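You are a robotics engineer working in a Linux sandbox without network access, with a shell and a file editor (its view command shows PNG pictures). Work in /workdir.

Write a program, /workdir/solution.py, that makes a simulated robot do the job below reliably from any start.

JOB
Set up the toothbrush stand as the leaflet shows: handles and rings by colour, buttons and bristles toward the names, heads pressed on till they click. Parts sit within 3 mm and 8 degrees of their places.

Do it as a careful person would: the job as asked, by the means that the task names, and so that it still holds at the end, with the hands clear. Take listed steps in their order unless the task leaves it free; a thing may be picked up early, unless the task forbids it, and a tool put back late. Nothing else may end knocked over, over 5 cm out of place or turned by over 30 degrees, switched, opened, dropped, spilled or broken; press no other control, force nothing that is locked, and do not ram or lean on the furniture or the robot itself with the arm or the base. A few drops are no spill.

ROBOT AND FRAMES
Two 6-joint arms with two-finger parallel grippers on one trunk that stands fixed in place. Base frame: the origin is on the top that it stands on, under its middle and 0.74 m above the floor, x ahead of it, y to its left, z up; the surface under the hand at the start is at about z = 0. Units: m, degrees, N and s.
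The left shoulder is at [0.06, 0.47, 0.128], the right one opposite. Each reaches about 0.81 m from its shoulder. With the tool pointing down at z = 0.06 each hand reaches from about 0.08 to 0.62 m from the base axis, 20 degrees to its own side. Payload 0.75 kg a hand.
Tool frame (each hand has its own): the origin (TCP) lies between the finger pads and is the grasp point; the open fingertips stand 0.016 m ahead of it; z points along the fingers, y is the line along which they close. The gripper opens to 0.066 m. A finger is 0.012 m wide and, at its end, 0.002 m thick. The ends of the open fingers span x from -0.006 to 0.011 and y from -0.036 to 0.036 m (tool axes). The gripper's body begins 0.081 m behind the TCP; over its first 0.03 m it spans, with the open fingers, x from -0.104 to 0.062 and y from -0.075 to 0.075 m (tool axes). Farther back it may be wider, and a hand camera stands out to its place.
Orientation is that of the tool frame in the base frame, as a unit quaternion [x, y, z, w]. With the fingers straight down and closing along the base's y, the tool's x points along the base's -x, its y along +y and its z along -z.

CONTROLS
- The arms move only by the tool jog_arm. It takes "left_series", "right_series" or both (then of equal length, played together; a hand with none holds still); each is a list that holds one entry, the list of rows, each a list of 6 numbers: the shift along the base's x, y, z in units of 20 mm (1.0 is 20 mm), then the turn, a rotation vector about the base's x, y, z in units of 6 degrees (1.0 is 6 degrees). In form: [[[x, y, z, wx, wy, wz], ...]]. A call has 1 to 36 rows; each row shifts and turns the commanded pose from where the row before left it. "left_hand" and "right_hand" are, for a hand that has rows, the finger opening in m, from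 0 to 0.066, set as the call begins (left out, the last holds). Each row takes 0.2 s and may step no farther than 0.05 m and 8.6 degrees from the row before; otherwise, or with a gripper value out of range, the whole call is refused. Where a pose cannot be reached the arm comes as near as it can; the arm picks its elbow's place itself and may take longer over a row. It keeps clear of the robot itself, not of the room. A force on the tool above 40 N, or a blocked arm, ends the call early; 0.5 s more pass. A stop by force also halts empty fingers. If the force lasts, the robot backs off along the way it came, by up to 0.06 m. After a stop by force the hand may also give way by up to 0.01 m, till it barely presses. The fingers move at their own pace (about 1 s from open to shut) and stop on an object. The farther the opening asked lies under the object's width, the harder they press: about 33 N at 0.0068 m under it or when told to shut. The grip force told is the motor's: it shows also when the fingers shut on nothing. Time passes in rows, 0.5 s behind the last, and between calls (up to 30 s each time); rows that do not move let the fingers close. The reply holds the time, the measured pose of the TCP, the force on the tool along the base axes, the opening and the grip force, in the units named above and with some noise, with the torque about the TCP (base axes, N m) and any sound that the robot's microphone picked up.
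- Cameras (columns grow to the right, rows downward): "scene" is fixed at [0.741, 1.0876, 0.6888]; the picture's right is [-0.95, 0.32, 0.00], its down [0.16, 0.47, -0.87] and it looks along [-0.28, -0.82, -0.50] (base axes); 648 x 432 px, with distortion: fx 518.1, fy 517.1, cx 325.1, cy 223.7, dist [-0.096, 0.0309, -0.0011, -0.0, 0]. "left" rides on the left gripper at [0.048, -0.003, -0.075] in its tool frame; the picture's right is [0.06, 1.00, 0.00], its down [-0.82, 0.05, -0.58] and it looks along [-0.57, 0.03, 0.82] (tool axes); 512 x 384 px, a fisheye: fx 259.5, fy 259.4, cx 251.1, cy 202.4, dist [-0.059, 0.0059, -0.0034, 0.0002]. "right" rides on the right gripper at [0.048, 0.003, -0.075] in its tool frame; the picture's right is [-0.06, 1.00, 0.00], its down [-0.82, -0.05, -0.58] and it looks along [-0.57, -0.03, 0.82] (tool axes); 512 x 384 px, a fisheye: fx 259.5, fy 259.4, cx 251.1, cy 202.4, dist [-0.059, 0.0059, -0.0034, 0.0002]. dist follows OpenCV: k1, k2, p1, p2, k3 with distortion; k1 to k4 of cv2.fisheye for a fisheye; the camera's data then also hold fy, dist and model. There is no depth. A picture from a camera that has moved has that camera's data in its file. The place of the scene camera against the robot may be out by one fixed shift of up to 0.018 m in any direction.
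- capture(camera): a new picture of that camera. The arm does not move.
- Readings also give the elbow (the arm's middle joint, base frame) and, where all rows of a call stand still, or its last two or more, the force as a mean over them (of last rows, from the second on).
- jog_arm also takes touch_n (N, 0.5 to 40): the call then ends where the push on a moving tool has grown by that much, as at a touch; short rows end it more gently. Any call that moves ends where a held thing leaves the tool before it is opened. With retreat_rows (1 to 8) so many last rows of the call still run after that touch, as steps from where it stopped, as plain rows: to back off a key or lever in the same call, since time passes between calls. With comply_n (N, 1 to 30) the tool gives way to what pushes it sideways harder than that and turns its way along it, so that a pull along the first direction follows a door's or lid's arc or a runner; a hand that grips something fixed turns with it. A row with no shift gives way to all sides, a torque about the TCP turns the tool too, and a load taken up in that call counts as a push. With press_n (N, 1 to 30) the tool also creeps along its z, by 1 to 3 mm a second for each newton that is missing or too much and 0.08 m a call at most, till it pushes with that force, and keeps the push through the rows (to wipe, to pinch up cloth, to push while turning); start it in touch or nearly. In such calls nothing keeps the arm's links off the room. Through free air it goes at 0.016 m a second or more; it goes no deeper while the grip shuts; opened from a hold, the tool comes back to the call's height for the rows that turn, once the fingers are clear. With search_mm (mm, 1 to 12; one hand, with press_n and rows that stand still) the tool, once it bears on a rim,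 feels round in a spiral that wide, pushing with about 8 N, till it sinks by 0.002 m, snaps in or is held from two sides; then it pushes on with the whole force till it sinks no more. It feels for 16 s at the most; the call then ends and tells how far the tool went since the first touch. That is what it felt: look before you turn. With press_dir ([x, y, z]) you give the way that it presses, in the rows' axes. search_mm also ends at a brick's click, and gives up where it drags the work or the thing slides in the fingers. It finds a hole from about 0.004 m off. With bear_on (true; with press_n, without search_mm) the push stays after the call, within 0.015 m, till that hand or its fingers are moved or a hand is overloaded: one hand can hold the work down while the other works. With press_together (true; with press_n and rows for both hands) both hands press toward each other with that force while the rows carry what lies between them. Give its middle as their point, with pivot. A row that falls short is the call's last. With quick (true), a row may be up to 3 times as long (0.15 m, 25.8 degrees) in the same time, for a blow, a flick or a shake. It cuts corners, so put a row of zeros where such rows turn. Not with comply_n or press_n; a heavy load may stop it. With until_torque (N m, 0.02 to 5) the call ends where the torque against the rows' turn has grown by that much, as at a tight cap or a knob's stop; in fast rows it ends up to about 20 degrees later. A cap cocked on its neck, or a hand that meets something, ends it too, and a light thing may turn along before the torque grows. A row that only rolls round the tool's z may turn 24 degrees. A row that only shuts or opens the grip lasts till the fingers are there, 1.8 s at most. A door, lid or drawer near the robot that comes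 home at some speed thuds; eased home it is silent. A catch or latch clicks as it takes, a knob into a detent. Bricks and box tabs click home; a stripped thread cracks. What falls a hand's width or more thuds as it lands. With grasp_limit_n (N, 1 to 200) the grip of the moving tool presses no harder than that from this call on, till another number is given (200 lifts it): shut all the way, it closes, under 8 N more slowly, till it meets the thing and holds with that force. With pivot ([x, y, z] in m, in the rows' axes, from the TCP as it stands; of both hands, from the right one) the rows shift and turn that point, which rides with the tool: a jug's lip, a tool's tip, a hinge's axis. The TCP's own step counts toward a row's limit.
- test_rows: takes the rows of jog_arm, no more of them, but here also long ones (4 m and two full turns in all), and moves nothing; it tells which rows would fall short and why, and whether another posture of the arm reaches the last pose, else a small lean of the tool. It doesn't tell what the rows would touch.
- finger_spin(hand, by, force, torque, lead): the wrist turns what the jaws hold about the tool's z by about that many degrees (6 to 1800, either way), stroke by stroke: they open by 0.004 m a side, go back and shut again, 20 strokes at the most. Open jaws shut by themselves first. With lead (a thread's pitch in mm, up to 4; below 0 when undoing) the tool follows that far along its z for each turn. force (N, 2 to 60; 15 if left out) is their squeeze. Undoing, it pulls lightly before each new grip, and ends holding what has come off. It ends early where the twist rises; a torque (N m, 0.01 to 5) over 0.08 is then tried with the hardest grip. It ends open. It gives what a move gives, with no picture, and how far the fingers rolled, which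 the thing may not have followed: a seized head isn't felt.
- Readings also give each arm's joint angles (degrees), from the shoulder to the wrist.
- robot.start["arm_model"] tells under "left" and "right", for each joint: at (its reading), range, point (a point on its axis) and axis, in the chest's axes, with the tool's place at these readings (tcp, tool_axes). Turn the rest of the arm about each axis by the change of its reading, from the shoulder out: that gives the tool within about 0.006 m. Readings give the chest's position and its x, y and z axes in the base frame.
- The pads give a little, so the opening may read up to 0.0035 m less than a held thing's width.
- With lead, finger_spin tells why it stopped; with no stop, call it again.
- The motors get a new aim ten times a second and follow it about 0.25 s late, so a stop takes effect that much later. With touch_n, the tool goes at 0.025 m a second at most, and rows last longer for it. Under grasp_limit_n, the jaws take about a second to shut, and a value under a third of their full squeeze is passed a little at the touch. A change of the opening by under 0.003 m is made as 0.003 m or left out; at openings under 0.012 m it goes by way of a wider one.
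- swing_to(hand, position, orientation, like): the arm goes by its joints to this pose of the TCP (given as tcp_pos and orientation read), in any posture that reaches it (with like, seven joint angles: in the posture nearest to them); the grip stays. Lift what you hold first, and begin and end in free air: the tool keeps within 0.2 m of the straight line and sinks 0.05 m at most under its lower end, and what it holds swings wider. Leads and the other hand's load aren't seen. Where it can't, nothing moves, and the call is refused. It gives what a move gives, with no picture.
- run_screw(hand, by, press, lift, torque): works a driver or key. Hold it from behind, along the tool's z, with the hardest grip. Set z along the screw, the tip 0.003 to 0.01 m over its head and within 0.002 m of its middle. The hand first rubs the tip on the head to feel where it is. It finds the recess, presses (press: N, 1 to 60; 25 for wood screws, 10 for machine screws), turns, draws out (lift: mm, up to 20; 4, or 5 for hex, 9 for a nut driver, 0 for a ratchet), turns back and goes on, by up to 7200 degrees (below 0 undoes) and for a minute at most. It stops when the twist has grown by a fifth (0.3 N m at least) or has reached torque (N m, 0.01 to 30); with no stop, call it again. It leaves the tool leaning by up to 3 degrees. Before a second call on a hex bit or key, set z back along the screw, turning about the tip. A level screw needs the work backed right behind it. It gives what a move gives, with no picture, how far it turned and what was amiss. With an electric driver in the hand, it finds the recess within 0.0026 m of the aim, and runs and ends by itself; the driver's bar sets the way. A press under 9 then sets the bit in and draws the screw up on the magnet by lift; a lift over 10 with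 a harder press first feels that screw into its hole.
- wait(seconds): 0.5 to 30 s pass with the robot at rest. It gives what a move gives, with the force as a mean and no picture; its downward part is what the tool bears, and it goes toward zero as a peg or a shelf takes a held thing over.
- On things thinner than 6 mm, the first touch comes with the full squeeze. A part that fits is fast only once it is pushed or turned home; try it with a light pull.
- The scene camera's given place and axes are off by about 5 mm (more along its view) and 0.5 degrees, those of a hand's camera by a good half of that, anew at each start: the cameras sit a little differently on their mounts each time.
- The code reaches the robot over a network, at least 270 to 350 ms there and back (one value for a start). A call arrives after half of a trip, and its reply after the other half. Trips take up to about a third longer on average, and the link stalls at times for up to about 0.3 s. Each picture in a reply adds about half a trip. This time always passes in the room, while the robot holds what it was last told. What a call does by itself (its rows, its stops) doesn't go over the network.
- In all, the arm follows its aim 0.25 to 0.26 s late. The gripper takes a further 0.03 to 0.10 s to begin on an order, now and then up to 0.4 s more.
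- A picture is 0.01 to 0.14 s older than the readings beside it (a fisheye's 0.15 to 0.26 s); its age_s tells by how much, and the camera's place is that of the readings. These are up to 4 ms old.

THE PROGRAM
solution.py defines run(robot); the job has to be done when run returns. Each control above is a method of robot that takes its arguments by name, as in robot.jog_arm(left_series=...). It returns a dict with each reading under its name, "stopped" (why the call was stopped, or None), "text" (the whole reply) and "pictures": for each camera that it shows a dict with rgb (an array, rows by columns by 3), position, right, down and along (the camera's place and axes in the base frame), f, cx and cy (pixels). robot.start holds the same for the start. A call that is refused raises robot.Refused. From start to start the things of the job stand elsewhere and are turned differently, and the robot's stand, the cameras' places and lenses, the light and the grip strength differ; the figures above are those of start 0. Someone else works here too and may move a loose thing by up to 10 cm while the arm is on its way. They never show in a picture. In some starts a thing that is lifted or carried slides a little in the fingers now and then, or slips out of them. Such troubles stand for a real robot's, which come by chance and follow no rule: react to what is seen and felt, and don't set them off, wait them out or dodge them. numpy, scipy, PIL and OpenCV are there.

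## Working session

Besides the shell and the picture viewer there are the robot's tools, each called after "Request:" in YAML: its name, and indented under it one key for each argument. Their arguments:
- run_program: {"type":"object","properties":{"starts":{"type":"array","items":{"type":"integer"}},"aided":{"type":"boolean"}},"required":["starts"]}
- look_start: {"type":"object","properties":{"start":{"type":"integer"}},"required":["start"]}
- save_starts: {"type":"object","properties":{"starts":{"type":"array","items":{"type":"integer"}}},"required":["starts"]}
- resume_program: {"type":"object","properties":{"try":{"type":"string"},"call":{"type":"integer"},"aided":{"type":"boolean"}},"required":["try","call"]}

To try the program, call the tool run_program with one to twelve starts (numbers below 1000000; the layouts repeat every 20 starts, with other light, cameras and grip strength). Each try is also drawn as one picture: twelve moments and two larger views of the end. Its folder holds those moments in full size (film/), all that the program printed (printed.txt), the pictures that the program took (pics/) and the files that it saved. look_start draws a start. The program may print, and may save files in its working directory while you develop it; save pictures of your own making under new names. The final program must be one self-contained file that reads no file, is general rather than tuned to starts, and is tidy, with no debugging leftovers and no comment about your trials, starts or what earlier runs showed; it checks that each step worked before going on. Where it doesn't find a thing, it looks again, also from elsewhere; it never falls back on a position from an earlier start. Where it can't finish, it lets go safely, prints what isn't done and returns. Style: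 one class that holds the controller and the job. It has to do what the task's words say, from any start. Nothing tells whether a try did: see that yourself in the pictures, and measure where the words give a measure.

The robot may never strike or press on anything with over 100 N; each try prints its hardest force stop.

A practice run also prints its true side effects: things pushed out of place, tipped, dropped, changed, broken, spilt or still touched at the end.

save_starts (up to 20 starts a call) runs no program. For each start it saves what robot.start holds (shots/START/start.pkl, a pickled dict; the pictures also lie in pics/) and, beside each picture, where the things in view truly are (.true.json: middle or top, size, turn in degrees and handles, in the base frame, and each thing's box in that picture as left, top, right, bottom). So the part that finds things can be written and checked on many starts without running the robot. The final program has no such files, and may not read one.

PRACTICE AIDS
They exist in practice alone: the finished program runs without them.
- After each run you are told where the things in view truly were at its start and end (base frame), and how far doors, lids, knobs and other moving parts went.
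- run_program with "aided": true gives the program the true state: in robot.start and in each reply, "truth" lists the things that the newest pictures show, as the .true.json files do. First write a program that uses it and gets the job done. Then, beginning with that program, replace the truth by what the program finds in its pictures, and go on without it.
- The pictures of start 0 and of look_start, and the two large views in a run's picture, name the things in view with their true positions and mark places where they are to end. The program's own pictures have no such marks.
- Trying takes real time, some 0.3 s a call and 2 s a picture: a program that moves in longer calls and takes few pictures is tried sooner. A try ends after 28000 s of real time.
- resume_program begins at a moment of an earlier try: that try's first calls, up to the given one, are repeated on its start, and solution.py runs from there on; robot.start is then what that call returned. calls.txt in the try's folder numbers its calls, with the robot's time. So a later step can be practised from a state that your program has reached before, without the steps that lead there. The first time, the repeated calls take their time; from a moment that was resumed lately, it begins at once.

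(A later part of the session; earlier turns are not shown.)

```bash
cd /workdir && cat src/25_colours.py src/30_filter.py
```

```text
# ---------------------------------------------------------------- colours and rough matching

# Each colour is a stretch, from washed out to full, in (log red/green, log blue/green), counted from the table's.
TABLE_BLUE = np.array([-0.16, 0.15])
HUES = {'table': [[-0.05, 0.05], [0.04, -0.05]], 'white': [[0.16, -0.16], [0.24, -0.28]],
        'wood': [[0.33, -0.42], [0.41, -0.58]], 'green': [[-0.01, -0.26], [-0.2, -0.48]],
        'teal': [[-0.26, -0.13], [-1.2, -0.12]], 'blue': [[-0.04, 0.23], [-0.35, 0.65]],
        'pink': [[0.36, -0.01], [0.85, 0.09]], 'yellow': [[0.3, -0.78], [0.36, -1.9]]}
HUE_OF = {'stand': 'white', 'leaflet': 'white', 'head': 'white', 'block': 'wood', 'board': 'wood', 'cup': 'green'}


def hue_charts():
    """For each colour, how much each cell of the colour plane belongs to it."""
    plane = np.stack(np.meshgrid(*[np.arange(-200, 200) / 100] * 2), -1)
    charts = []
    for a, b in np.array(list(HUES.values())):
        along = np.clip((plane - a) @ (b - a) / np.square(b - a).sum(), 0, 1)
        charts.append(-np.linalg.norm(plane - a - along[..., None] * (b - a), axis=-1) / 0.025)
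    charts = np.exp(charts - np.max(charts, 0))
    return dict(zip(HUES, (charts / charts.sum(0)).astype(np.float32)))


HUE_CHARTS = hue_charts()


def probe_rows(sides, *ends):
    """Rows of (height, radius, margin inward, margin outward, angle round the line of sight)."""
    rows = [(*station, angle) for station in sides for angle in (0, 180)]
    rows += [(*station, sign * angle) for station, sign in zip(ends, (-1, 1)) for angle in (35, 70, 110, 145)]
    return np.array(rows) * [0.001, 0.001, 0.001, 0.001, DEG]


PROBES = {'handle': probe_rows([(z, 14, 4, 4) for z in (8, 32, 50, 70, 85, 97)] + [(114, 10.3, 3, 3)],
                               (0, 14, 5, 4), (117, 9.5, 3, 4)),
          'ring': probe_rows([(1, 9, 1.7, 2), (7, 9, 1.7, 2)], (0, 9, 1.7, 2), (8, 9, 1.7, 2)),
          'head': probe_rows([(4, 6.5, 3, 3), (14, 5.8, 3, 3), (25, 4.8, 2.5, 3), (36, 3.7, 2.2, 3)], (0, 6.5, 3, 4)),
          'cup': probe_rows([(8, 24, 7, 6), (28, 25, 7, 6), (48, 26, 7, 6), (68, 27, 7, 6)], (0, 23.5, 7, 6), (75, 27, 7, 6))}
BRUSH_CORNERS = np.array([[x * side, y, z] for x, y in ((4.8, 2.2), (4.2, -11)) for side in (-1, 1) for z in (58, 78)]) / 1000
FOUND = {'stand': 0.55, 'leaflet': 0.4, 'board': 0.5, 'block': 0.4, 'cup': 0.45, 'handle': 0.4, 'ring': 0.42, 'head': 0.6}
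LENGTH = {'handle': SHAFT_TOP, 'ring': RING_HEIGHT, 'head': 0.08, 'cup': 0.075}
SEATS = {'stand': np.c_[HOLE_X, np.zeros(5), np.full(5, HOLE_FLOOR)],
         'block': np.array([[0, y, 0.006] for y in (-0.09, -0.03, 0.03, 0.09)]),
         'board': np.array([[0.028, y, 0.012] for y in (-0.09, -0.03, 0.03, 0.09)])}


def flat_probes(kind, eye, margin):
    """Pairs of points within and without the outline of a slab or the leaflet, seen from eyes in its frame."""
    size = SLABS.get(kind)
    corners = LEAFLET if size is None else np.array([[-1, -1, 2], [1, -1, 2], [1, 1, 2], [-1, 1, 2]]) * size / 2
    inner, outer = [], []
    for a, b, c in zip(corners, np.roll(corners, -1, 0), np.roll(corners, -2, 0)):
        points, outward = stroke(a, b, 0.035)[0], unit(b - c)
        facing = ((eye - a) @ outward > 0) * (size is not None)
        inner.append(points - margin * outward)
        outer.append(points + margin * outward - facing[:, None, None] * a[2] * UP)
    for x, radius in zip(HOLE_X, HOLE_RADIUS) if kind == 'stand' else ():
        radial = np.array([[1, 0, 0], [-1, 0, 0], [0, 1, 0], [0, -1, 0]])
        inner.append([x, 0, size[2]] + (radius + 0.006) * radial)
        outer.append(np.tile([x, 0, size[2]] + (radius - 0.007) * radial, (len(eye), 1, 1)))
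    return np.vstack(inner), np.concatenate(outer, 1)


def probes(kind, T, view, widen):
    """Pairs of points just within and just without the outline that a view would show at poses T."""
    eye = view.T[:3, 3]
    if kind not in PROBES:
        local = (inverse(T) @ np.r_[eye, 1])[:, :3]
        return [carry(T, points) for points in flat_probes(kind, local, (0.007 if kind in SLABS else 0.014) * widen)]
    z, radius, inward, outward, angle = PROBES[kind].T[..., None]
    axis = T[:, None, :3, 2]
    centres = T[:, None, :3, 3] + z * axis
    ray = centres - eye
    side = unit(np.cross(axis + 1e-4, ray))
    out = np.cos(angle) * side + np.sin(angle) * unit(np.cross(ray, side))
    rim = centres + radius * unit(out - axis * (out * axis).sum(-1, keepdims=True))
    pixel = np.linalg.norm(ray, axis=-1, keepdims=True) / view.focal[0]
    inner, outer = rim - inward * out, rim + (widen * outward + pixel) * out
    if kind == 'head':
        corners, angle = carry(T, BRUSH_CORNERS), np.arange(-45, 226, 27)[:, None] * DEG
        out = np.cos(angle) * side[:, :1] + np.sin(angle) * unit(np.cross(ray, side))[:, :1]
        rim = np.take_along_axis(corners, (out @ corners.swapaxes(1, 2)).argmax(2)[..., None], 1)
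        inner = np.concatenate([inner, 0.8 * rim + 0.2 * corners.mean(1, keepdims=True)], 1)
        outer = np.concatenate([outer, rim + (widen * 0.002 + pixel[:, :1]) * out], 1)
    return inner, outer


def nudged_many(T, d):
    return pose(T[:3, 3] + d[:, :3], Rotation.from_rotvec(d[:, 3:]).as_matrix() @ T[:3, :3])


# ---------------------------------------------------------------- the controller and the job

OFFSETS, FLEX, MOUNT, WANDER = slice(0, 6), slice(6, 9), slice(9, 15), slice(15, 21)
FLEXING = [1, 2, 4]
WANDER_SPREAD = np.array([0.0004] * 3 + [0.15 * DEG] * 3)
ARM_SPREAD = np.r_[np.array([1.5, 0.8, 0.8, 3, 2.5, 1.5]) * DEG, np.array([0.05, 0.2, 0.4]) * DEG,
                   [0.004] * 3, [0.35 * DEG] * 3, WANDER_SPREAD]
SAG = np.array([0, 0.13, 0.16, 0.6, 0.5, 0]) * DEG
FRICTION = np.array([0.29, 0.1, 0.45, 0.08, 0.1, 0.36]) * DEG
FRICTION_PER_LOAD = np.array([0, 0.075, 0, 0.2, 0, 0]) * DEG
JOINT_SETS = (np.arange(1, 64)[:, None] >> np.arange(6) & 1).astype(bool)
OPEN = 0.066
PARKED = np.array([0, -25, 75, 0, 100, 0]) * DEG
BEYOND_TABLE = 0.075
UNSEEN_HEIGHT = 0.275
BASES = np.array([[0.0, -0.59], [0.15, 0.59]])


class ToothbrushJob:
    """Holds the robot, what is known of the table, and the steps of the job.

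    One Kalman filter holds the poses of all things together with what is wrong in the readings of
    the arms and in the places of the cameras. Every picture is fitted with the known outlines and
    fed to it, so the arms grow more exact as the work goes on.
    """

    def __init__(self, robot):
        self.robot = robot
        self.reading = robot.start
        self.covariance = np.zeros((0, 0))
        self.things = []
        self.table = np.array([[-0.35, -0.59], [0.75, 0.59]])
        self.ceiling = UNSEEN_HEIGHT
        self.random = np.random.default_rng(0)
        self.arms = {hand: self.new_arm(hand) for hand in HANDS}
        self.scene = Record(error=np.zeros(6), slot=self.new_slot([0.009] * 3 + [0.6 * DEG] * 3), blue=TABLE_BLUE, light=4.9)
        self.stand, self.leaflet, self.board, self.block, self.cup = map(
            self.new_thing, ('stand', 'leaflet', 'board', 'block', 'cup'))
        self.handles, self.rings = ([self.new_thing(kind, colour) for colour in COLOURS] for kind in ('handle', 'ring'))
        self.heads = [self.new_thing('head') for _ in COLOURS]

    # ------------------------------------------------------------ the filter

    def new_slot(self, spread):
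        n = len(self.covariance)
        self.covariance = np.pad(self.covariance, (0, len(spread)))
        self.covariance[n:, n:] = np.diag(np.square(spread))
        return slice(n, n + len(spread))

    def new_arm(self, hand):
        read = self.read_pose(hand)
        q = self.read_joints(hand)
        return Record(error=np.zeros(21), slot=self.new_slot(ARM_SPREAD), q=q,
                      mount=inverse(read) @ self.given_pose(self.robot.start['pictures'][hand]),
                      aim=forward(hand, q - SAG * weight_torque(hand, q)), lag=np.tile([0.0, 1.0], (6, 1)),
                      doubt=np.tile(np.diag([DEG ** 2, 0.3 ** 2]), (6, 1, 1)),
                      opening=self.reading[hand + '_gripper_width'], pictured=None, view=None, load=None,
                      blue=TABLE_BLUE, light=4.9)

    def new_thing(self, kind, colour=None):
        thing = Record(kind=kind, hue=colour or HUE_OF[kind], T=np.eye(4), hand=None, lost=True, facing=False,
                       slot=self.new_slot(np.zeros(6)), name=f'{colour} {kind}' if colour else kind)
        self.things.append(thing)
        return thing

    def reset(self, thing, T, spread, hand=None):
        """Gives a thing a new pose; that of a held thing is kept in the tool's frame."""
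        thing.T, thing.hand, thing.lost = T, hand, False
        self.covariance[thing.slot, :] = self.covariance[:, thing.slot] = 0
        self.loosen(thing, spread)

    def loosen(self, thing, spread):
        self.covariance[thing.slot, thing.slot] += np.diag(np.square(spread))

    def correct(self, H, miss):
        """Takes in measurements that are scaled to a spread of one."""
        PH = self.covariance @ H.T
        gain = np.linalg.solve(H @ PH + np.eye(len(miss)), PH.T).T
        step = gain @ miss
        self.covariance = self.covariance - gain @ PH.T
        self.covariance = (self.covariance + self.covariance.T) / 2
        for owner in (*self.arms.values(), self.scene):
            owner.error = owner.error + step[owner.slot]
        for thing in self.things:
            thing.T = nudged(thing.T, step[thing.slot])

    def joint_error(self, hand, q):
        error = self.arms[hand].error
        total = error[OFFSETS].copy()
        total[FLEXING] += error[FLEX] * self.flex_load(hand, q)
        return total

    @staticmethod
    def flex_load(hand, q):
        return weight_torque(hand, q)[FLEXING] - [8.0, 4.3, 0.0]

    def true_joints(self, hand, q=None):
        q = self.arms[hand].q if q is None else q
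        return q + self.joint_error(hand, q)

    def tool(self, hand, q=None):
        """Where the tool truly is, now or at the joint readings q."""
        return nudged(forward(hand, self.true_joints(hand, q)), self.arms[hand].error[WANDER])

    def tool_slope(self, hand, q=None):
        """How the tool's true pose changes with the filter's state."""
        arm = self.arms[hand]
        q = arm.q if q is None else q
        J = jacobian(hand, self.true_joints(hand, q))
        slope = np.zeros((6, len(self.covariance)))
        slope[:, arm.slot] = np.hstack([J, J[:, FLEXING] * self.flex_load(hand, q), np.zeros((6, 6)), np.eye(6)])
        return slope

    def mount(self, hand):
        """The camera's pose in the tool's frame."""
        return nudged(self.arms[hand].mount, self.arms[hand].error[MOUNT])

    def where(self, thing):
        return self.tool(thing.hand) @ thing.T if thing.hand else thing.T

    def thing_slope(self, thing):
        slope = np.zeros((6, len(self.covariance)))
        if thing.hand:
            tool = self.tool(thing.hand)
            slope = lever(tool[:3, :3] @ thing.T[:3, 3]) @ self.tool_slope(thing.hand)
        if thing.slot:
            slope[:, thing.slot] = np.kron(np.eye(2), tool[:3, :3]) if thing.hand else np.eye(6)
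        return slope

    def aim_view(self, view):
        """Sets the view's pose from the filter and returns how it changes with the state."""
        if view.name == 'scene':
            view.T = nudged(view.given, self.scene.error)
            slope = np.zeros((6, len(self.covariance)))
            slope[:, self.scene.slot] = np.eye(6)
            return slope
        arm, q = self.arms[view.name], view.stances[view.name][0]
        tool = self.tool(view.name, q)
        view.T = tool @ self.mount(view.name)
        slope = lever(view.T[:3, 3] - tool[:3, 3]) @ self.tool_slope(view.name, q)
        slope[:, arm.slot][:, MOUNT] = np.kron(np.eye(2), tool[:3, :3])
        return slope

    def seeming_slope(self, view, thing):
        """How the pose in which a view shows a thing changes with the state."""
        camera = self.aim_view(view)
        return self.thing_slope(thing) - lever(self.where(thing)[:3, 3] - view.T[:3, 3]) @ camera

    # ------------------------------------------------------------ readings and pictures

    def read_pose(self, hand):
        return pose(self.reading[hand + '_tcp_pos'], Rotation.from_quat(self.reading[hand + '_orientation']).as_matrix())

    def read_joints(self, hand):
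        q = np.array(self.reading[hand + '_joint angles'])[[0, 1, 3, 4, 5, 6]] * JOINT_SIGNS[hand] * DEG
        weight = np.array([1e4] * 3 + [1e3] * 3)
        A = np.vstack([jacobian(hand, q) * weight[:, None], 2e3 * np.eye(6)])
        miss = np.r_[gap(forward(hand, q), self.read_pose(hand)) * weight, np.zeros(6)]
        return q + np.linalg.lstsq(A, miss, rcond=None)[0]

    def take_reading(self, reply):
        self.reading = reply
        for hand, arm in self.arms.items():
            arm.q, arm.opening = self.read_joints(hand), reply[hand + '_gripper_width']

    @staticmethod
    def given_pose(picture):
        axes = np.array([picture['right'], picture['down'], picture['along']], float).T
        return pose(picture['position'], Rotation.from_matrix(axes).as_matrix())

    def capture(self, camera):
        return self.new_view(camera, self.robot.capture(camera=camera)['pictures'][camera])

    def new_view(self, camera, picture):
        view = Record(name=camera, image=np.asarray(picture['rgb'], np.float32), given=self.given_pose(picture),
                      focal=np.array([picture['f'], picture.get('fy', picture['f'])]),
                      centre=np.array([picture['cx'], picture['cy']]), fisheye=picture.get('model') == 'fisheye',
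                      dist=np.array(picture.get('dist', np.zeros(5)), float))
        if camera in self.arms:
            arm = self.arms[camera]
            arm.q = joints_near(camera, view.given @ inverse(arm.mount), arm.q, 0.01)
            kept = 0 if arm.pictured is None else np.exp(-np.linalg.norm(arm.q - arm.pictured) / 0.4 - 0.02)
            wander = np.arange(len(self.covariance))[arm.slot][WANDER]
            arm.error[WANDER] *= kept
            self.covariance[wander, :] *= kept
            self.covariance[:, wander] *= kept
            self.covariance[wander, wander] += (1 - kept ** 2) * WANDER_SPREAD ** 2
            arm.pictured = arm.q
            arm.view = view
        view.stances = {hand: (arm.q, arm.opening) for hand, arm in self.arms.items()}
        self.aim_view(view)
        height, width = view.image.shape[:2]
        view.grid = rays(view, np.stack(np.meshgrid(np.arange(1.5, width, 4), np.arange(1.5, height, 4)), -1)) @ view.T[:3, :3]
        view.blocked = self.robot_mask(view)
        self.sort_colours(view)
        return view

    def hand_mask(self, view, opening):
        """Pixels of a hand's camera that show its fingers or nothing."""
        rim = (cv2.blur(view.image.max(2), (5, 5)) < 12).astype(np.uint8)
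        labels = cv2.connectedComponents(rim)[1]
        mask = rim * np.isin(labels, labels[[0, 0, -1, -1], [0, -1, 0, -1]])
        tool = view.T @ inverse(self.mount(view.name))
        for hull in FINGER_HULLS:
            for side in (-1, 1):
                self.draw_hull(mask, view, carry(tool, (hull + [0, opening / 2, 0]) * [1, side, 1]))
        return mask

    def robot_mask(self, view):
        """Pixels that show the robot or nothing."""
        mask = np.zeros(view.image.shape[:2], np.uint8)
        self.draw_balls(mask, view, POST_BALLS)
        for hand, (q, opening) in view.stances.items():
            if hand == view.name:
                mask |= self.hand_mask(view, opening)
            self.draw_balls(mask, view, self.robot_balls(hand, q, opening)[-9 if hand == view.name else 0:])
        mask[:2] = mask[-2:] = mask[:, :2] = mask[:, -2:] = 1
        return cv2.dilate(mask, np.ones((5, 5), np.uint8))

    @staticmethod
    def draw_hull(mask, view, corners):
        t = np.linspace(0, 1, 4)[:, None, None, None]
        uv = project(view, (corners[:, None] * t + corners * (1 - t)).reshape(-1, 3))
        cv2.fillConvexPoly(mask, cv2.convexHull(np.round(uv * 8).astype(np.int32)), 1, shift=3)

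    @staticmethod
    def draw_solid(mask, view, corners):
        """Draws a large convex solid, by way of a coarse grid of rays."""
        planes = ConvexHull(carry(inverse(view.T), corners)).equations
        slope = view.grid @ planes[:, :3].T
        meets = -planes[:, 3] / np.where(slope == 0, 1e-9, slope)
        hit = np.where(slope < 0, meets, 0).max(-1).clip(0) < np.where(slope > 0, meets, np.inf).min(-1)
        mask |= cv2.resize(hit.astype(np.uint8), mask.shape[::-1], interpolation=cv2.INTER_LINEAR)

    @staticmethod
    def draw_balls(mask, view, balls):
        local = carry(inverse(view.T), balls[:, :3])
        distance = np.linalg.norm(local, axis=1)
        ahead = local[:, 2] > (0.15 if view.fisheye else 0.6) * distance
        for uv, radius in zip(pixels(view, local[ahead]), balls[ahead, 3] / distance[ahead] * view.focal[0]):
            cv2.circle(mask, (int(uv[0] * 8), int(uv[1] * 8)), int(min(radius, 400) * 8.6), 1, -1, shift=3)

    def robot_balls(self, hand, q, opening):
        """The gripper, the forearm, the upper arm and the base of an arm, at the joint readings q."""
        balls = tool_balls(opening)
        links = arm_balls(hand, self.true_joints(hand, q))[::-1]
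        return np.vstack([np.c_[carry(self.tool(hand, q), balls[:, :3]), balls[:, 3]],
                          np.c_[links, np.full(len(links), 0.035)], BASE_BALLS + np.r_[SHOULDER[hand], 0]])

    def balls_of(self, thing):
        balls = PART_BALLS[thing.kind]
        return np.c_[carry(self.where(thing), balls[:, :3]), balls[:, 3]]

    def hidden_mask(self, view, thing):
        """Pixels where something may stand in front of this thing."""
        mask = view.blocked.copy()
        for other in self.things:
            if other is not thing and not other.lost and (thing.kind in SLABS or self.in_front(view, other, thing)):
                if other.kind in PART_BALLS:
                    self.draw_balls(mask, view, self.balls_of(other))
                elif other.kind == 'leaflet' and self.in_front(view, other, thing):
                    self.draw_solid(mask, view, carry(other.T, LEAFLET_BULK))
        return mask

    # ------------------------------------------------------------ fitting outlines

    def fit(self, view, thing, T, prior, start=None):
        """Fits a thing's outline to the edges in a view, from near pose T whose covariance is prior."""
        blocked = self.hidden_mask(view, thing) if thing.slot else np.zeros_like(view.blocked)
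        firm = np.zeros((7, 7))
        firm[:6, :6], firm[6, 6] = np.linalg.inv(prior + 1e-10 * np.eye(6)), 0.2 ** -2
        x = np.r_[np.zeros(6) if start is None else start, 0]
        for reach in (7, 5, 4, 3, 2, 2):
            now = nudged(T, x[:6])
            eye = carry(inverse(now), view.T[:3, 3])
            if thing.slot:
                step = 2.5 * np.linalg.norm(eye) / view.focal[0]
                points, along, outward, kinds = outline(thing.kind, eye, step)
            else:
                points, along, outward, kinds = finger_outline(self.arms[thing.hand].opening)
            points, along, outward = carry(now, points), along @ now[:3, :3].T, outward @ now[:3, :3].T
            uv = project(view, points)
            slope = (project(view, points[:, None] + 1e-5 * np.eye(3)) - uv[:, None]) / 1e-5
            normals = unit(np.einsum('ni,nij->nj', along, slope)[:, ::-1] * [1, -1])
            pull = np.einsum('nij,nj->ni', slope, normals)
            sign = np.where((pull * outward).sum(1) < 0, -1, 1)[:, None]
            shown = (sample(1 - blocked.astype(np.float32), uv) > 0.9) & self.exposed(thing, points, view.T[:3, 3])
            if shown.sum() < 12:
                return None
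            uv, normals, pull, kinds = uv[shown], (normals * sign)[shown], (pull * sign)[shown], kinds[shown]
            J = np.c_[pull, np.cross(points[shown] - now[:3, 3], pull), kinds > 0]
            miss, strength = find_edges(view.image, uv, normals, reach, (kinds == 3) * 1.0 - (kinds == 2))
            miss = miss - x[6] * J[:, 6]
            trust = np.clip(strength / 8 - 0.25, 0, 1) / 0.4 ** 2
            step = np.zeros(7)
            for _ in range(4):
                weight = trust / (1 + ((miss - J @ step) / (0.25 * reach)) ** 2) ** 2
                step = np.linalg.solve(J.T @ (J * weight[:, None]) + firm, J.T @ (weight * miss) - firm @ x)
            x = x + step
        miss = miss - J @ step
        info = J.T @ (J * weight[:, None])
        pulled = J.T @ (weight * (miss + J @ x))
        grow = info[:6, 6] / (info[6, 6] + firm[6, 6])
        good = (np.abs(miss) < 0.8) & (strength > 3)
        return Record(nudge=x[:6], info=info[:6, :6] - np.outer(grow, info[6, :6]), pull=pulled[:6] - grow * pulled[6],
                      support=good.mean(), count=good.sum(), uv=uv + normals * miss[:, None], good=good)

    def exposed(self, thing, points, eye):
        """Which of these points of a thing are not sunk in a slab or hidden behind its edge."""
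        free = np.ones(len(points), bool)
        for slab in self.things if thing.kind in PROFILES else ():
            if slab.kind in SLABS and not slab.lost:
                top = SLABS[slab.kind][2]
                low = points[:, 2] < top - 0.0015
                through = points + (eye - points) * ((top - points[:, 2]) / np.maximum(eye[2] - points[:, 2], 1e-3))[:, None]
                for place in (points, through):
                    free &= ~(low & (np.abs(carry(inverse(slab.T), place)[:, :2]) < SLABS[slab.kind][:2] / 2).all(1))
        return free

    def absorb(self, view, thing, fit, limit=None):
        """Feeds a fit to the filter, unless it is more at odds with it than limit."""
        slope = self.seeming_slope(view, thing)
        size = 0.02 * np.linalg.norm(fit.nudge[:3]) + 0.003 * np.linalg.norm(fit.nudge[3:])
        distance = np.linalg.norm(self.where(thing)[:3, 3] - view.T[:3, 3])
        floor = np.square([0.0001 + 0.0004 * distance + size] * 3 + [0.06 * DEG + 5 * size] * 3)
        axis = np.r_[0, 0, 0, self.where(thing)[:3, 2]] * (thing.kind == 'head')
        soften = np.linalg.inv(np.eye(6) + fit.info @ (np.diag(floor) + (15 * DEG) ** 2 * np.outer(axis, axis)))
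        scale = np.array([1e-3] * 3 + [1e-2] * 3)
        values, vectors = np.linalg.eigh(soften @ fit.info * np.outer(scale, scale))
        root, vectors = np.sqrt(values[values > 1e-4]), vectors[:, values > 1e-4]
        H, miss = (vectors * root).T / scale @ slope, vectors.T @ (soften @ fit.pull * scale) / root
        fit.odds = miss @ np.linalg.solve(H @ self.covariance @ H.T + np.eye(len(miss)), miss)
        if limit and fit.odds > limit:
            return False
        self.correct(H, miss)
        self.aim_view(view)
        return True

    def fit_fingers(self, view):
        """Finds how the camera sits on its hand from the edges of the fingers."""
        fingers = Record(kind='fingers', hand=view.name, T=np.eye(4), slot=None)
        slope = self.seeming_slope(view, fingers)
        prior, tool = slope @ self.covariance @ slope.T, self.tool(view.name)
        unsure = np.trace(prior[:3, :3]) > 0.002 ** 2
        starts = [np.r_[tool[:3, :3] @ [x, y, z], 0, 0, 0] for x in (-0.004, 0, 0.004) for y in (-0.004, 0, 0.004)
                  for z in (-0.005, 0, 0.005)] if unsure else [None]
        fits = [fit for fit in (self.fit(view, fingers, tool, prior, start) for start in starts) if fit]
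        best = max(fits, key=lambda fit: fit.count, default=None)
        found = bool(best) and best.support > 0.7 and self.absorb(view, fingers, best, 60)
        view.blocked = self.robot_mask(view)
        return found
```

```bash
cd /workdir && cat src/40_finding.py
```

```text
    # ------------------------------------------------------------ finding things by their colour

    def sort_colours(self, view):
        """Finds how much each pixel looks like each colour, with the table as the standard."""
        camera = self.arms.get(view.name, self.scene)
        log = np.log(view.image + 6)
        hue, view.light = log[..., [0, 2]] - log[..., 1:2], log.mean(2)
        uv = project(view, self.table_points(0.012) * [1, 1, 0])
        uv = uv[sample(1 - view.blocked.astype(np.float32), uv) > 0.9]
        hues, lights = sample(hue, uv), sample(view.light, uv)
        for reach in (0.15, 0.1, 0.07):
            blue = (np.linalg.norm(hues - camera.blue, axis=1) < reach) & (lights > 3.7)
            if blue.sum() > 60:
                camera.blue, camera.light = np.median(hues[blue], 0), np.median(lights[blue])
        view.hue = (hue - camera.blue).astype(np.float32)
        cells = np.clip(view.hue * 100 + 200, 0, 399)
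        view.like = {name: cv2.remap(chart, cells, None, cv2.INTER_LINEAR) for name, chart in HUE_CHARTS.items()}
        view.like['white'] *= np.clip((view.light - camera.light + 0.8) / 0.3, 0, 1)

    def open_mask(self, view, thing):
        """One for the pixels that may show this thing, zero for those that something else accounts for."""
        mask = view.blocked.copy()
        for other in self.things:
            if other is thing or other.lost:
                continue
            if other.kind in PART_BALLS:
                if other.hue == thing.hue or thing.kind not in PART_BALLS or self.in_front(view, other, thing):
                    self.draw_balls(mask, view, self.balls_of(other) + [0, 0, 0, 0.003 * (other.hue == thing.hue)])
            elif other.kind == 'leaflet':
                self.draw_solid(mask, view, carry(other.T, LEAFLET_BULK * [1.04, 1.08, 1.04]))
            elif other.hue == thing.hue:
                self.draw_solid(mask, view, carry(other.T, box_corners(SLABS[other.kind] * [0.5, 0.5, 1] + 0.003)))
            elif other.kind == 'stand' and thing.kind == 'ring' and carry(inverse(other.T), view.T[:3, 3])[1] < -0.04:
                self.draw_solid(mask, view, carry(other.T, box_corners([0.16, 0.003, 0.031]) - [0, 0.04, 0]))
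        return 1 - mask.astype(np.float32)

    def in_front(self, view, one, other):
        far = [np.linalg.norm((self.where(thing)[:3, 3] - view.T[:3, 3])[:2]) for thing in (one, other)]
        return other.lost or far[0] < far[1] - 0.015

    def match(self, view, mask, thing, T, widen=1.0):
        """For poses T: the share of the outline that the view shows, and the share where it looks like the thing."""
        inner, outer = probes(thing.kind, T, view, widen)
        within, without = project(view, inner), project(view, outer)
        shown = sample(mask, within) * self.exposed(thing, inner.reshape(-1, 3), view.T[:3, 3]).reshape(inner.shape[:-1])
        beside = sample(mask, without)
        shown = shown * (0.3 + 0.7 * beside)
        if thing.hue == 'white':
            beside = beside * np.clip(1.3 - np.abs(sample(view.light, within) - sample(view.light, without)) / 0.2, 0, 1)
        alike = sample(view.like[thing.hue], within)
        if thing.kind == 'ring':
            # So small a thing blurs into its ground: its colour need show only in part of it.
            contrast = np.linalg.norm(sample(view.hue, within) - sample(view.hue, without), axis=-1)
            alike = np.maximum(alike, np.minimum(contrast / 0.3, 1) * np.minimum(3 * alike.mean(1, keepdims=True), 1))
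        return shown.mean(1), (shown * alike * (1 - beside * sample(view.like[thing.hue], without))).mean(1)

    def ground(self, points):
        """The height of what lies under these points."""
        height = np.zeros(points.shape[:-1])
        for slab in self.things:
            if slab.kind in SLABS and not slab.lost:
                local, size = carry(inverse(slab.T), points)[..., :2], SLABS[slab.kind]
                height[(np.abs(local) < size[:2] / 2).all(-1)] = size[2]
                for seat in SEATS[slab.kind]:
                    height[np.linalg.norm(local - seat[:2], axis=-1) < 0.008] = seat[2]
        return height

    def resting(self, kind, places):
        """The poses in which a thing rests, for rows of (x and y of its middle, yaw, tilt, roll)."""
        R = about(2, places[:, 2]) @ about(1, places[:, 3])
        T = pose(np.c_[places[:, :2], np.zeros(len(places))] - LENGTH.get(kind, 0) / 2 * R[..., 2], R)
        if kind in PROFILES:
            radius, z = PROFILES[kind][PROFILES[kind][:, 0] > 0.003].T
            centres = carry(T, z[:, None] * UP)
            low = centres + radius[:, None] * R[:, None, :, 0] * (places[:, 3, None, None] > 0)
            T[:, 2, 3] += (self.ground(low) - low[..., 2]).max(1)
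        return T @ upright((0, 0, 0), places[:, 4] * (kind == 'head'))

    def seeds(self, thing, views, masks, n):
        """Places where a thing might be, going by the pixels of its colour."""
        random, kind, T = self.random, thing.kind, thing.T
        tilt = np.round(tilt_of(T) / (np.pi / 2)) % 2 * np.pi / 2
        found = [np.r_[carry(T, LENGTH.get(kind, 0) / 2 * UP)[:2], np.arctan2(T[1, 2], T[0, 2]) if tilt else yaw_of(T), tilt, 0]]
        for view, mask in zip(views, masks):
            v, u = np.nonzero(view.like[thing.hue] * mask > 0.5)
            if not len(u):
                continue
            chosen = random.integers(len(u), size=4 * n)
            tilt = random.choice([0, 90 * DEG, 50 * DEG], 4 * n, p=[0.5, 0.4, 0.1]) * (kind in PROFILES)
            places = np.c_[np.zeros((4 * n, 2)), random.uniform(-np.pi, np.pi, 4 * n), tilt, np.zeros(4 * n)]
            if kind in SLABS:
                spots = random.uniform([-0.5, -0.5, 1], [0.5, 0.5, 1], (4 * n, 3)) * SLABS[kind]
            elif kind == 'leaflet':
                spots = LEAFLET[0] + random.uniform(0, 1, (4 * n, 2)) @ (LEAFLET[[1, 3]] - LEAFLET[0])
            else:
                spots = random.uniform(0.1, 0.8, (4 * n, 1)) * LENGTH[kind] * UP
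            spots = carry(self.resting(kind, places), spots[:, None])[:, 0]
            level = spots[:, 2] + (kind in PROFILES) * random.uniform(0, 0.012, 4 * n)
            places[:, :2] = (on_level(view, np.c_[u[chosen], v[chosen]], level) - spots)[:, :2]
            found.append(places[self.on_table(places)][:n])
        for slab in self.things if kind in PROFILES else ():
            if slab.kind in SEATS:
                seats = carry(slab.T, np.vstack([SEATS[slab.kind], SEATS[slab.kind] * [-1, 1, 1]]))
                found.append(np.c_[seats[:, :2], np.zeros((len(seats), 3))])
        return np.vstack(found)

    def on_table(self, points, margin=0.0):
        return ((points[..., :2] > self.table[0] + margin) & (points[..., :2] < self.table[1] - margin)).all(-1)

    def search(self, thing, views):
        """The resting pose in which a thing best matches these views, and how well."""
        kind, random = thing.kind, self.random
        masks = [self.open_mask(view, thing) for view in views]
        small = kind in PROFILES
        places = self.seeds(thing, views, masks, (2000 if small else 6000) // len(views))
        step = np.array([0.008, 0.008, 0.4, 0.3] if small else [0.03, 0.03, 0.15, 0])
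        for widen, kept in ((2.5, 80), (2, 60), (2, 40), (1.5, 25), (1, 15), (1, 8), (1, 4), (1, 1)):
            T = self.resting(kind, places)
            shown, alike = 0.3, 0.0
            for view, mask in zip(views, masks):
                weight = np.minimum(view.focal[0] / 500 / np.linalg.norm(T[:, :3, 3] - view.T[:3, 3], axis=1), 2) ** 2
                seen, matched = self.match(view, mask, thing, T, widen)
                shown, alike = shown + weight * seen, alike + weight * matched
            unusual = 0.04 * (places[:, 3] > 0) + 0.04 * ~np.isin(places[:, 3], (0, 90 * DEG))
            score = alike / shown * self.on_table(places) - unusual
            order = np.argsort(-score)[:kept]
            best = T[order[0]], score[order[0]]
            changed = np.repeat(places[order], 500 // kept, 0)
            changed[:, :3] += step[:3] * random.normal(size=(len(changed), 3)) * random.lognormal(-0.5, 1, (len(changed), 1))
            changed[:, 2] += np.pi * (random.random(len(changed)) < 0.15)
            changed[:, 4] += random.choice([0, 0.3, 3], len(changed)) * random.normal(size=len(changed))
            leaning = (changed[:, 3] > 0) & (random.random(len(changed)) < 0.4)
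            changed[leaning, 3] = np.clip(changed[leaning, 3] + step[3] * random.normal(size=leaning.sum()), 0, 90 * DEG)
            places, step = np.vstack([places[order], changed]), step * 0.72
        return best

    def find_table(self, views):
        """Sets the bounds of the table to the rectangle in which the views show its blue."""
        grid = np.stack(np.meshgrid(np.arange(-0.6, 1.0, 0.01), np.arange(-1, 1, 0.01), [0], indexing='ij'), -1)[:, :, 0]
        blue = np.zeros(grid.shape[:2])
        for view in views:
            blue += sample((view.like['table'] - 0.3) * (1 - view.blocked), project(view, grid))
        spans = [slice(None), slice(50, 150)]
        for axis in (0, 1, 0, 1):
            sums = np.r_[0, np.cumsum(blue[:, spans[1]].sum(1) if axis == 0 else blue[spans[0]].sum(0))]
            end = np.argmax(sums - np.minimum.accumulate(sums))
            spans[axis] = slice(end - np.argmin(sums[end::-1]), max(end, 1))
        corners = grid[spans[0], spans[1]][[0, -1], [0, -1], :2]
        self.table = np.array([np.minimum(corners[0], BASES[0]), np.maximum(corners[1], BASES[1])])

    def find(self, thing, views):
        """Searches the views for a thing and notes where it is; False if they do not show it."""
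        thing.lost = True
        T, score = self.search(thing, views)
        if score < FOUND[thing.kind]:
            return False
        tilt = tilt_of(T)
        level = [0.0004, 0.5 * DEG] if tilt < DEG else [0.001, 4 * DEG] if tilt > 89 * DEG else [0.003, 12 * DEG]
        if thing.kind not in PROFILES:
            level = [0.0002, 0.05 * DEG]
        self.reset(thing, T, [0.008, 0.008, level[0], level[1], level[1], 4 * DEG])
        thing.facing = False
        return True

    def observe(self, view, thing):
        """Measures a thing in a view: True if that worked, False if it is not in its place, else None."""
        slope = self.seeming_slope(view, thing)
        prior, T = slope @ self.covariance @ slope.T, self.where(thing)
        mask = self.open_mask(view, thing)
        root = np.linalg.cholesky(prior + np.diag([0.0005] * 3 + [0.003] * 3) ** 2)
        x = np.zeros((1, 6))
        for step, n, kept, widen in ((1.3, 300, 15, 2), (0.5, 150, 8, 1.5), (0.25, 100, 4, 1), (0.12, 60, 1, 1)):
            x = np.vstack([x, np.repeat(x, n // len(x), 0) + step * self.random.normal(size=(n // len(x) * len(x), 6))])
            shown, alike = self.match(view, mask, thing, nudged_many(T, x @ root.T), widen)
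            if kept == 15 and shown.mean() < 0.2:
                return None
            order = np.argsort(0.004 * np.square(x).sum(1) - alike / (shown + 0.1))[:kept]
            x, shown, alike = x[order], shown[order], alike[order]
        thing.report = (shown[0], alike[0] / max(shown[0], .01))
        if alike[0] < 0.3 * shown[0]:
            return False if shown[0] > 0.5 else None
        start = root @ x[0] * (np.trace(prior[:3, :3]) > 0.0015 ** 2)
        fit = self.fit(view, thing, T, prior, start) if thing.kind != 'leaflet' else None
        ok = fit and fit.support > 0.6 and fit.count > (50 if thing.kind in SLABS else 14) and self.absorb(view, thing, fit, 40)
        thing.report += (fit.support, fit.count, getattr(fit, 'odds', -1)) if fit else ()
        return True if ok else None

    def find_stand(self, views):
        """Takes the stand from the view that shows it best; the views that agree set their cameras by it."""
        stand = self.stand
        found = sorted((self.search(stand, [view]) + (view,) for view in views), key=lambda one: -one[1])
        if found[0][1] < FOUND['stand']:
            return []
        self.reset(stand, found[0][0], [0.05, 0.05, 0.0002, 0.05 * DEG, 0.05 * DEG, 6 * DEG])
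        fit = self.fit(found[0][2], stand, stand.T, np.diag([0.005] * 3 + [2 * DEG] * 3) ** 2)
        if not fit or fit.support < 0.6:
            stand.lost = True
            return []
        self.absorb(found[0][2], stand, fit)
        return [found[0][2]] + [view for _, _, view in found[1:] if self.observe(view, stand)]

    def find_all(self, views):
        """Searches the views for all that is lost, the large things first."""
        for view in views:
            self.aim_view(view)
            view.blocked = self.robot_mask(view)
        wanted = [thing for thing in self.things if thing.lost]
        for thing in wanted * (len(wanted) > 1):
            self.find(thing, views)
        for thing in wanted:
            if self.find(thing, views):
                measured = 0
                for view in sorted(views, key=lambda view: np.linalg.norm(view.T[:3, 3] - thing.T[:3, 3]) / view.focal[0]):
                    measured += measured < 3 and bool(self.observe(view, thing))

    # ------------------------------------------------------------ which way buttons and bristles face

    def spin(self, thing, angle, spread):
        """Turns what is known of a thing about its own axis, and doubts the result by spread."""
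        thing.T = thing.T @ upright((0, 0, 0), angle)
        self.covariance[thing.slot, thing.slot][3:, 3:] += spread ** 2 * np.outer(thing.T[:3, 2], thing.T[:3, 2])

    def see_button(self, view, handle):
        """Looks for the button on the side of a handle that faces the camera."""
        T = self.where(handle)
        eye = carry(inverse(T), view.T[:3, 3]) - BUTTON_Z * UP
        fit = abs(unit(eye)[2]) < 0.88 and self.fit(view, handle, T, np.diag([0.0015] * 3 + [DEG] * 3) ** 2)
        if not fit or fit.support < 0.6:
            return False
        T = nudged(T, fit.nudge)
        aside = np.arange(-76, 77, 2) * DEG
        angles, z = np.arctan2(eye[0], -eye[1]) + aside, np.arange(-0.014, 0.0141, 0.0005)
        radial = np.c_[np.sin(angles), -np.cos(angles), 0 * angles]
        uv = project(view, carry(T, 0.0149 * radial + (BUTTON_Z + z)[:, None, None] * UP))
        hue, free = sample(view.hue, uv), sample(1 - self.hidden_mask(view, handle).astype(np.float32), uv)
        body = np.median(hue[:, 20:-20].reshape(-1, 2), 0)
        to_white = np.mean(HUES['white'], 0) - body
        if to_white @ to_white < 0.3 ** 2:
            return False
        pale = np.clip((hue - body) @ to_white / (to_white @ to_white), 0, 1)
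        best = (0.35, None)
        for middle in aside[np.abs(aside) < 47 * DEG]:
            for height in (-0.002, 0, 0.002):
                away = np.hypot(0.0149 * (aside - middle), z[:, None] - height)
                spot, round_it = away < 0.0045, (away > 0.008) & (away < 0.011) & (np.abs(aside) < 50 * DEG)
                contrast = pale[spot].mean() - 1.5 * pale[round_it].mean()
                if contrast > best[0] and free[away < 0.008].min() > 0.9:
                    best = (contrast, np.maximum(pale - 0.5 * pale[spot].max(), 0) * (away < 0.008))
        if best[1] is None:
            return False
        middle = (best[1] @ aside).sum() / best[1].sum()
        spread = (0.8 + 2.5 * (middle / (45 * DEG)) ** 2) * DEG + 25 * np.linalg.norm(eye) / view.focal[0]
        return self.take_facing(view, handle, wrap(np.arctan2(eye[0], -eye[1]) + middle), spread)

    def take_facing(self, view, thing, miss, spread):
        """Feeds the filter how far a view shows a thing turned about its axis."""
        slope = self.where(thing)[:3, 2] @ self.seeming_slope(view, thing)[3:]
        if not thing.facing or miss ** 2 > 9 * (slope @ self.covariance @ slope + spread ** 2):
            self.spin(thing, miss, 20 * DEG)
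            miss, thing.facing = 0.0, True
        self.correct(slope[None] / spread, np.array([miss / spread]))
        return True

    def face_head(self, views, head):
        """Finds roughly which way the bristles face, from the head's silhouettes."""
        angles = np.arange(0, 360, 10) * DEG
        T = np.repeat(self.where(head) @ upright((0, 0, 0), angles), 25, 0)
        T = shifted(T, np.tile([[x, y, 0] for x, y in 0.0008 * (np.array(list(np.ndindex(5, 5))) - 2)], (36, 1)))
        score = np.zeros(36)
        for view in views:
            shown, alike = self.match(view, self.open_mask(view, head), head, T)
            score += (alike / (shown + 0.2)).reshape(36, 25).max(1)
        score = ndimage.uniform_filter1d(score, 3, mode='wrap')
        best = score.argmax()
        margin = score[best] - score[np.abs(wrap(angles - angles[best])) > 45 * DEG].max()
        if margin > 0.04:
            self.spin(head, angles[best], 12 * DEG)
        return margin

    def see_bristles(self, view, head):
        """Measures which way the bristles face, from the stripes that the top tufts make."""
        T, middle = self.where(head), np.array([0, -0.0072, 0.0775])
        eye = carry(inverse(T), view.T[:3, 3]) - middle
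        if unit(eye)[2] < 0.65 or np.linalg.norm(eye) > 0.22:
            return False
        angles = np.arange(-30, 31) * DEG
        patch = np.stack(np.meshgrid(np.arange(-0.0055, 0.0056, 0.00025), np.arange(-0.003, 0.0031, 0.0005), 0), -1)
        points = middle + np.einsum('aij,yxj->ayxi', about(2, angles), patch[:, :, 0])
        uv = project(view, carry(T, points))
        free = sample(1 - self.hidden_mask(view, head).astype(np.float32), uv[30]).min(0) > 0.9
        if free.sum() < 24:
            return False
        slopes = np.diff(sample(view.light, uv), axis=2)[..., free[1:] & free[:-1]]
        stripes = np.square(slopes.mean(1)).sum(1)
        best = stripes.argmax()
        head.report = (stripes[best] / np.square(slopes[best]).mean(0).sum(), np.sqrt(stripes[best]))
        if not 3 < best < len(angles) - 4 or stripes[best] < 0.6 * np.square(slopes[best]).mean(0).sum():
            return False
        weights = np.maximum(stripes - 0.8 * stripes[best], 0)
        return self.take_facing(view, head, weights @ angles / weights.sum(), 2 * DEG)
```

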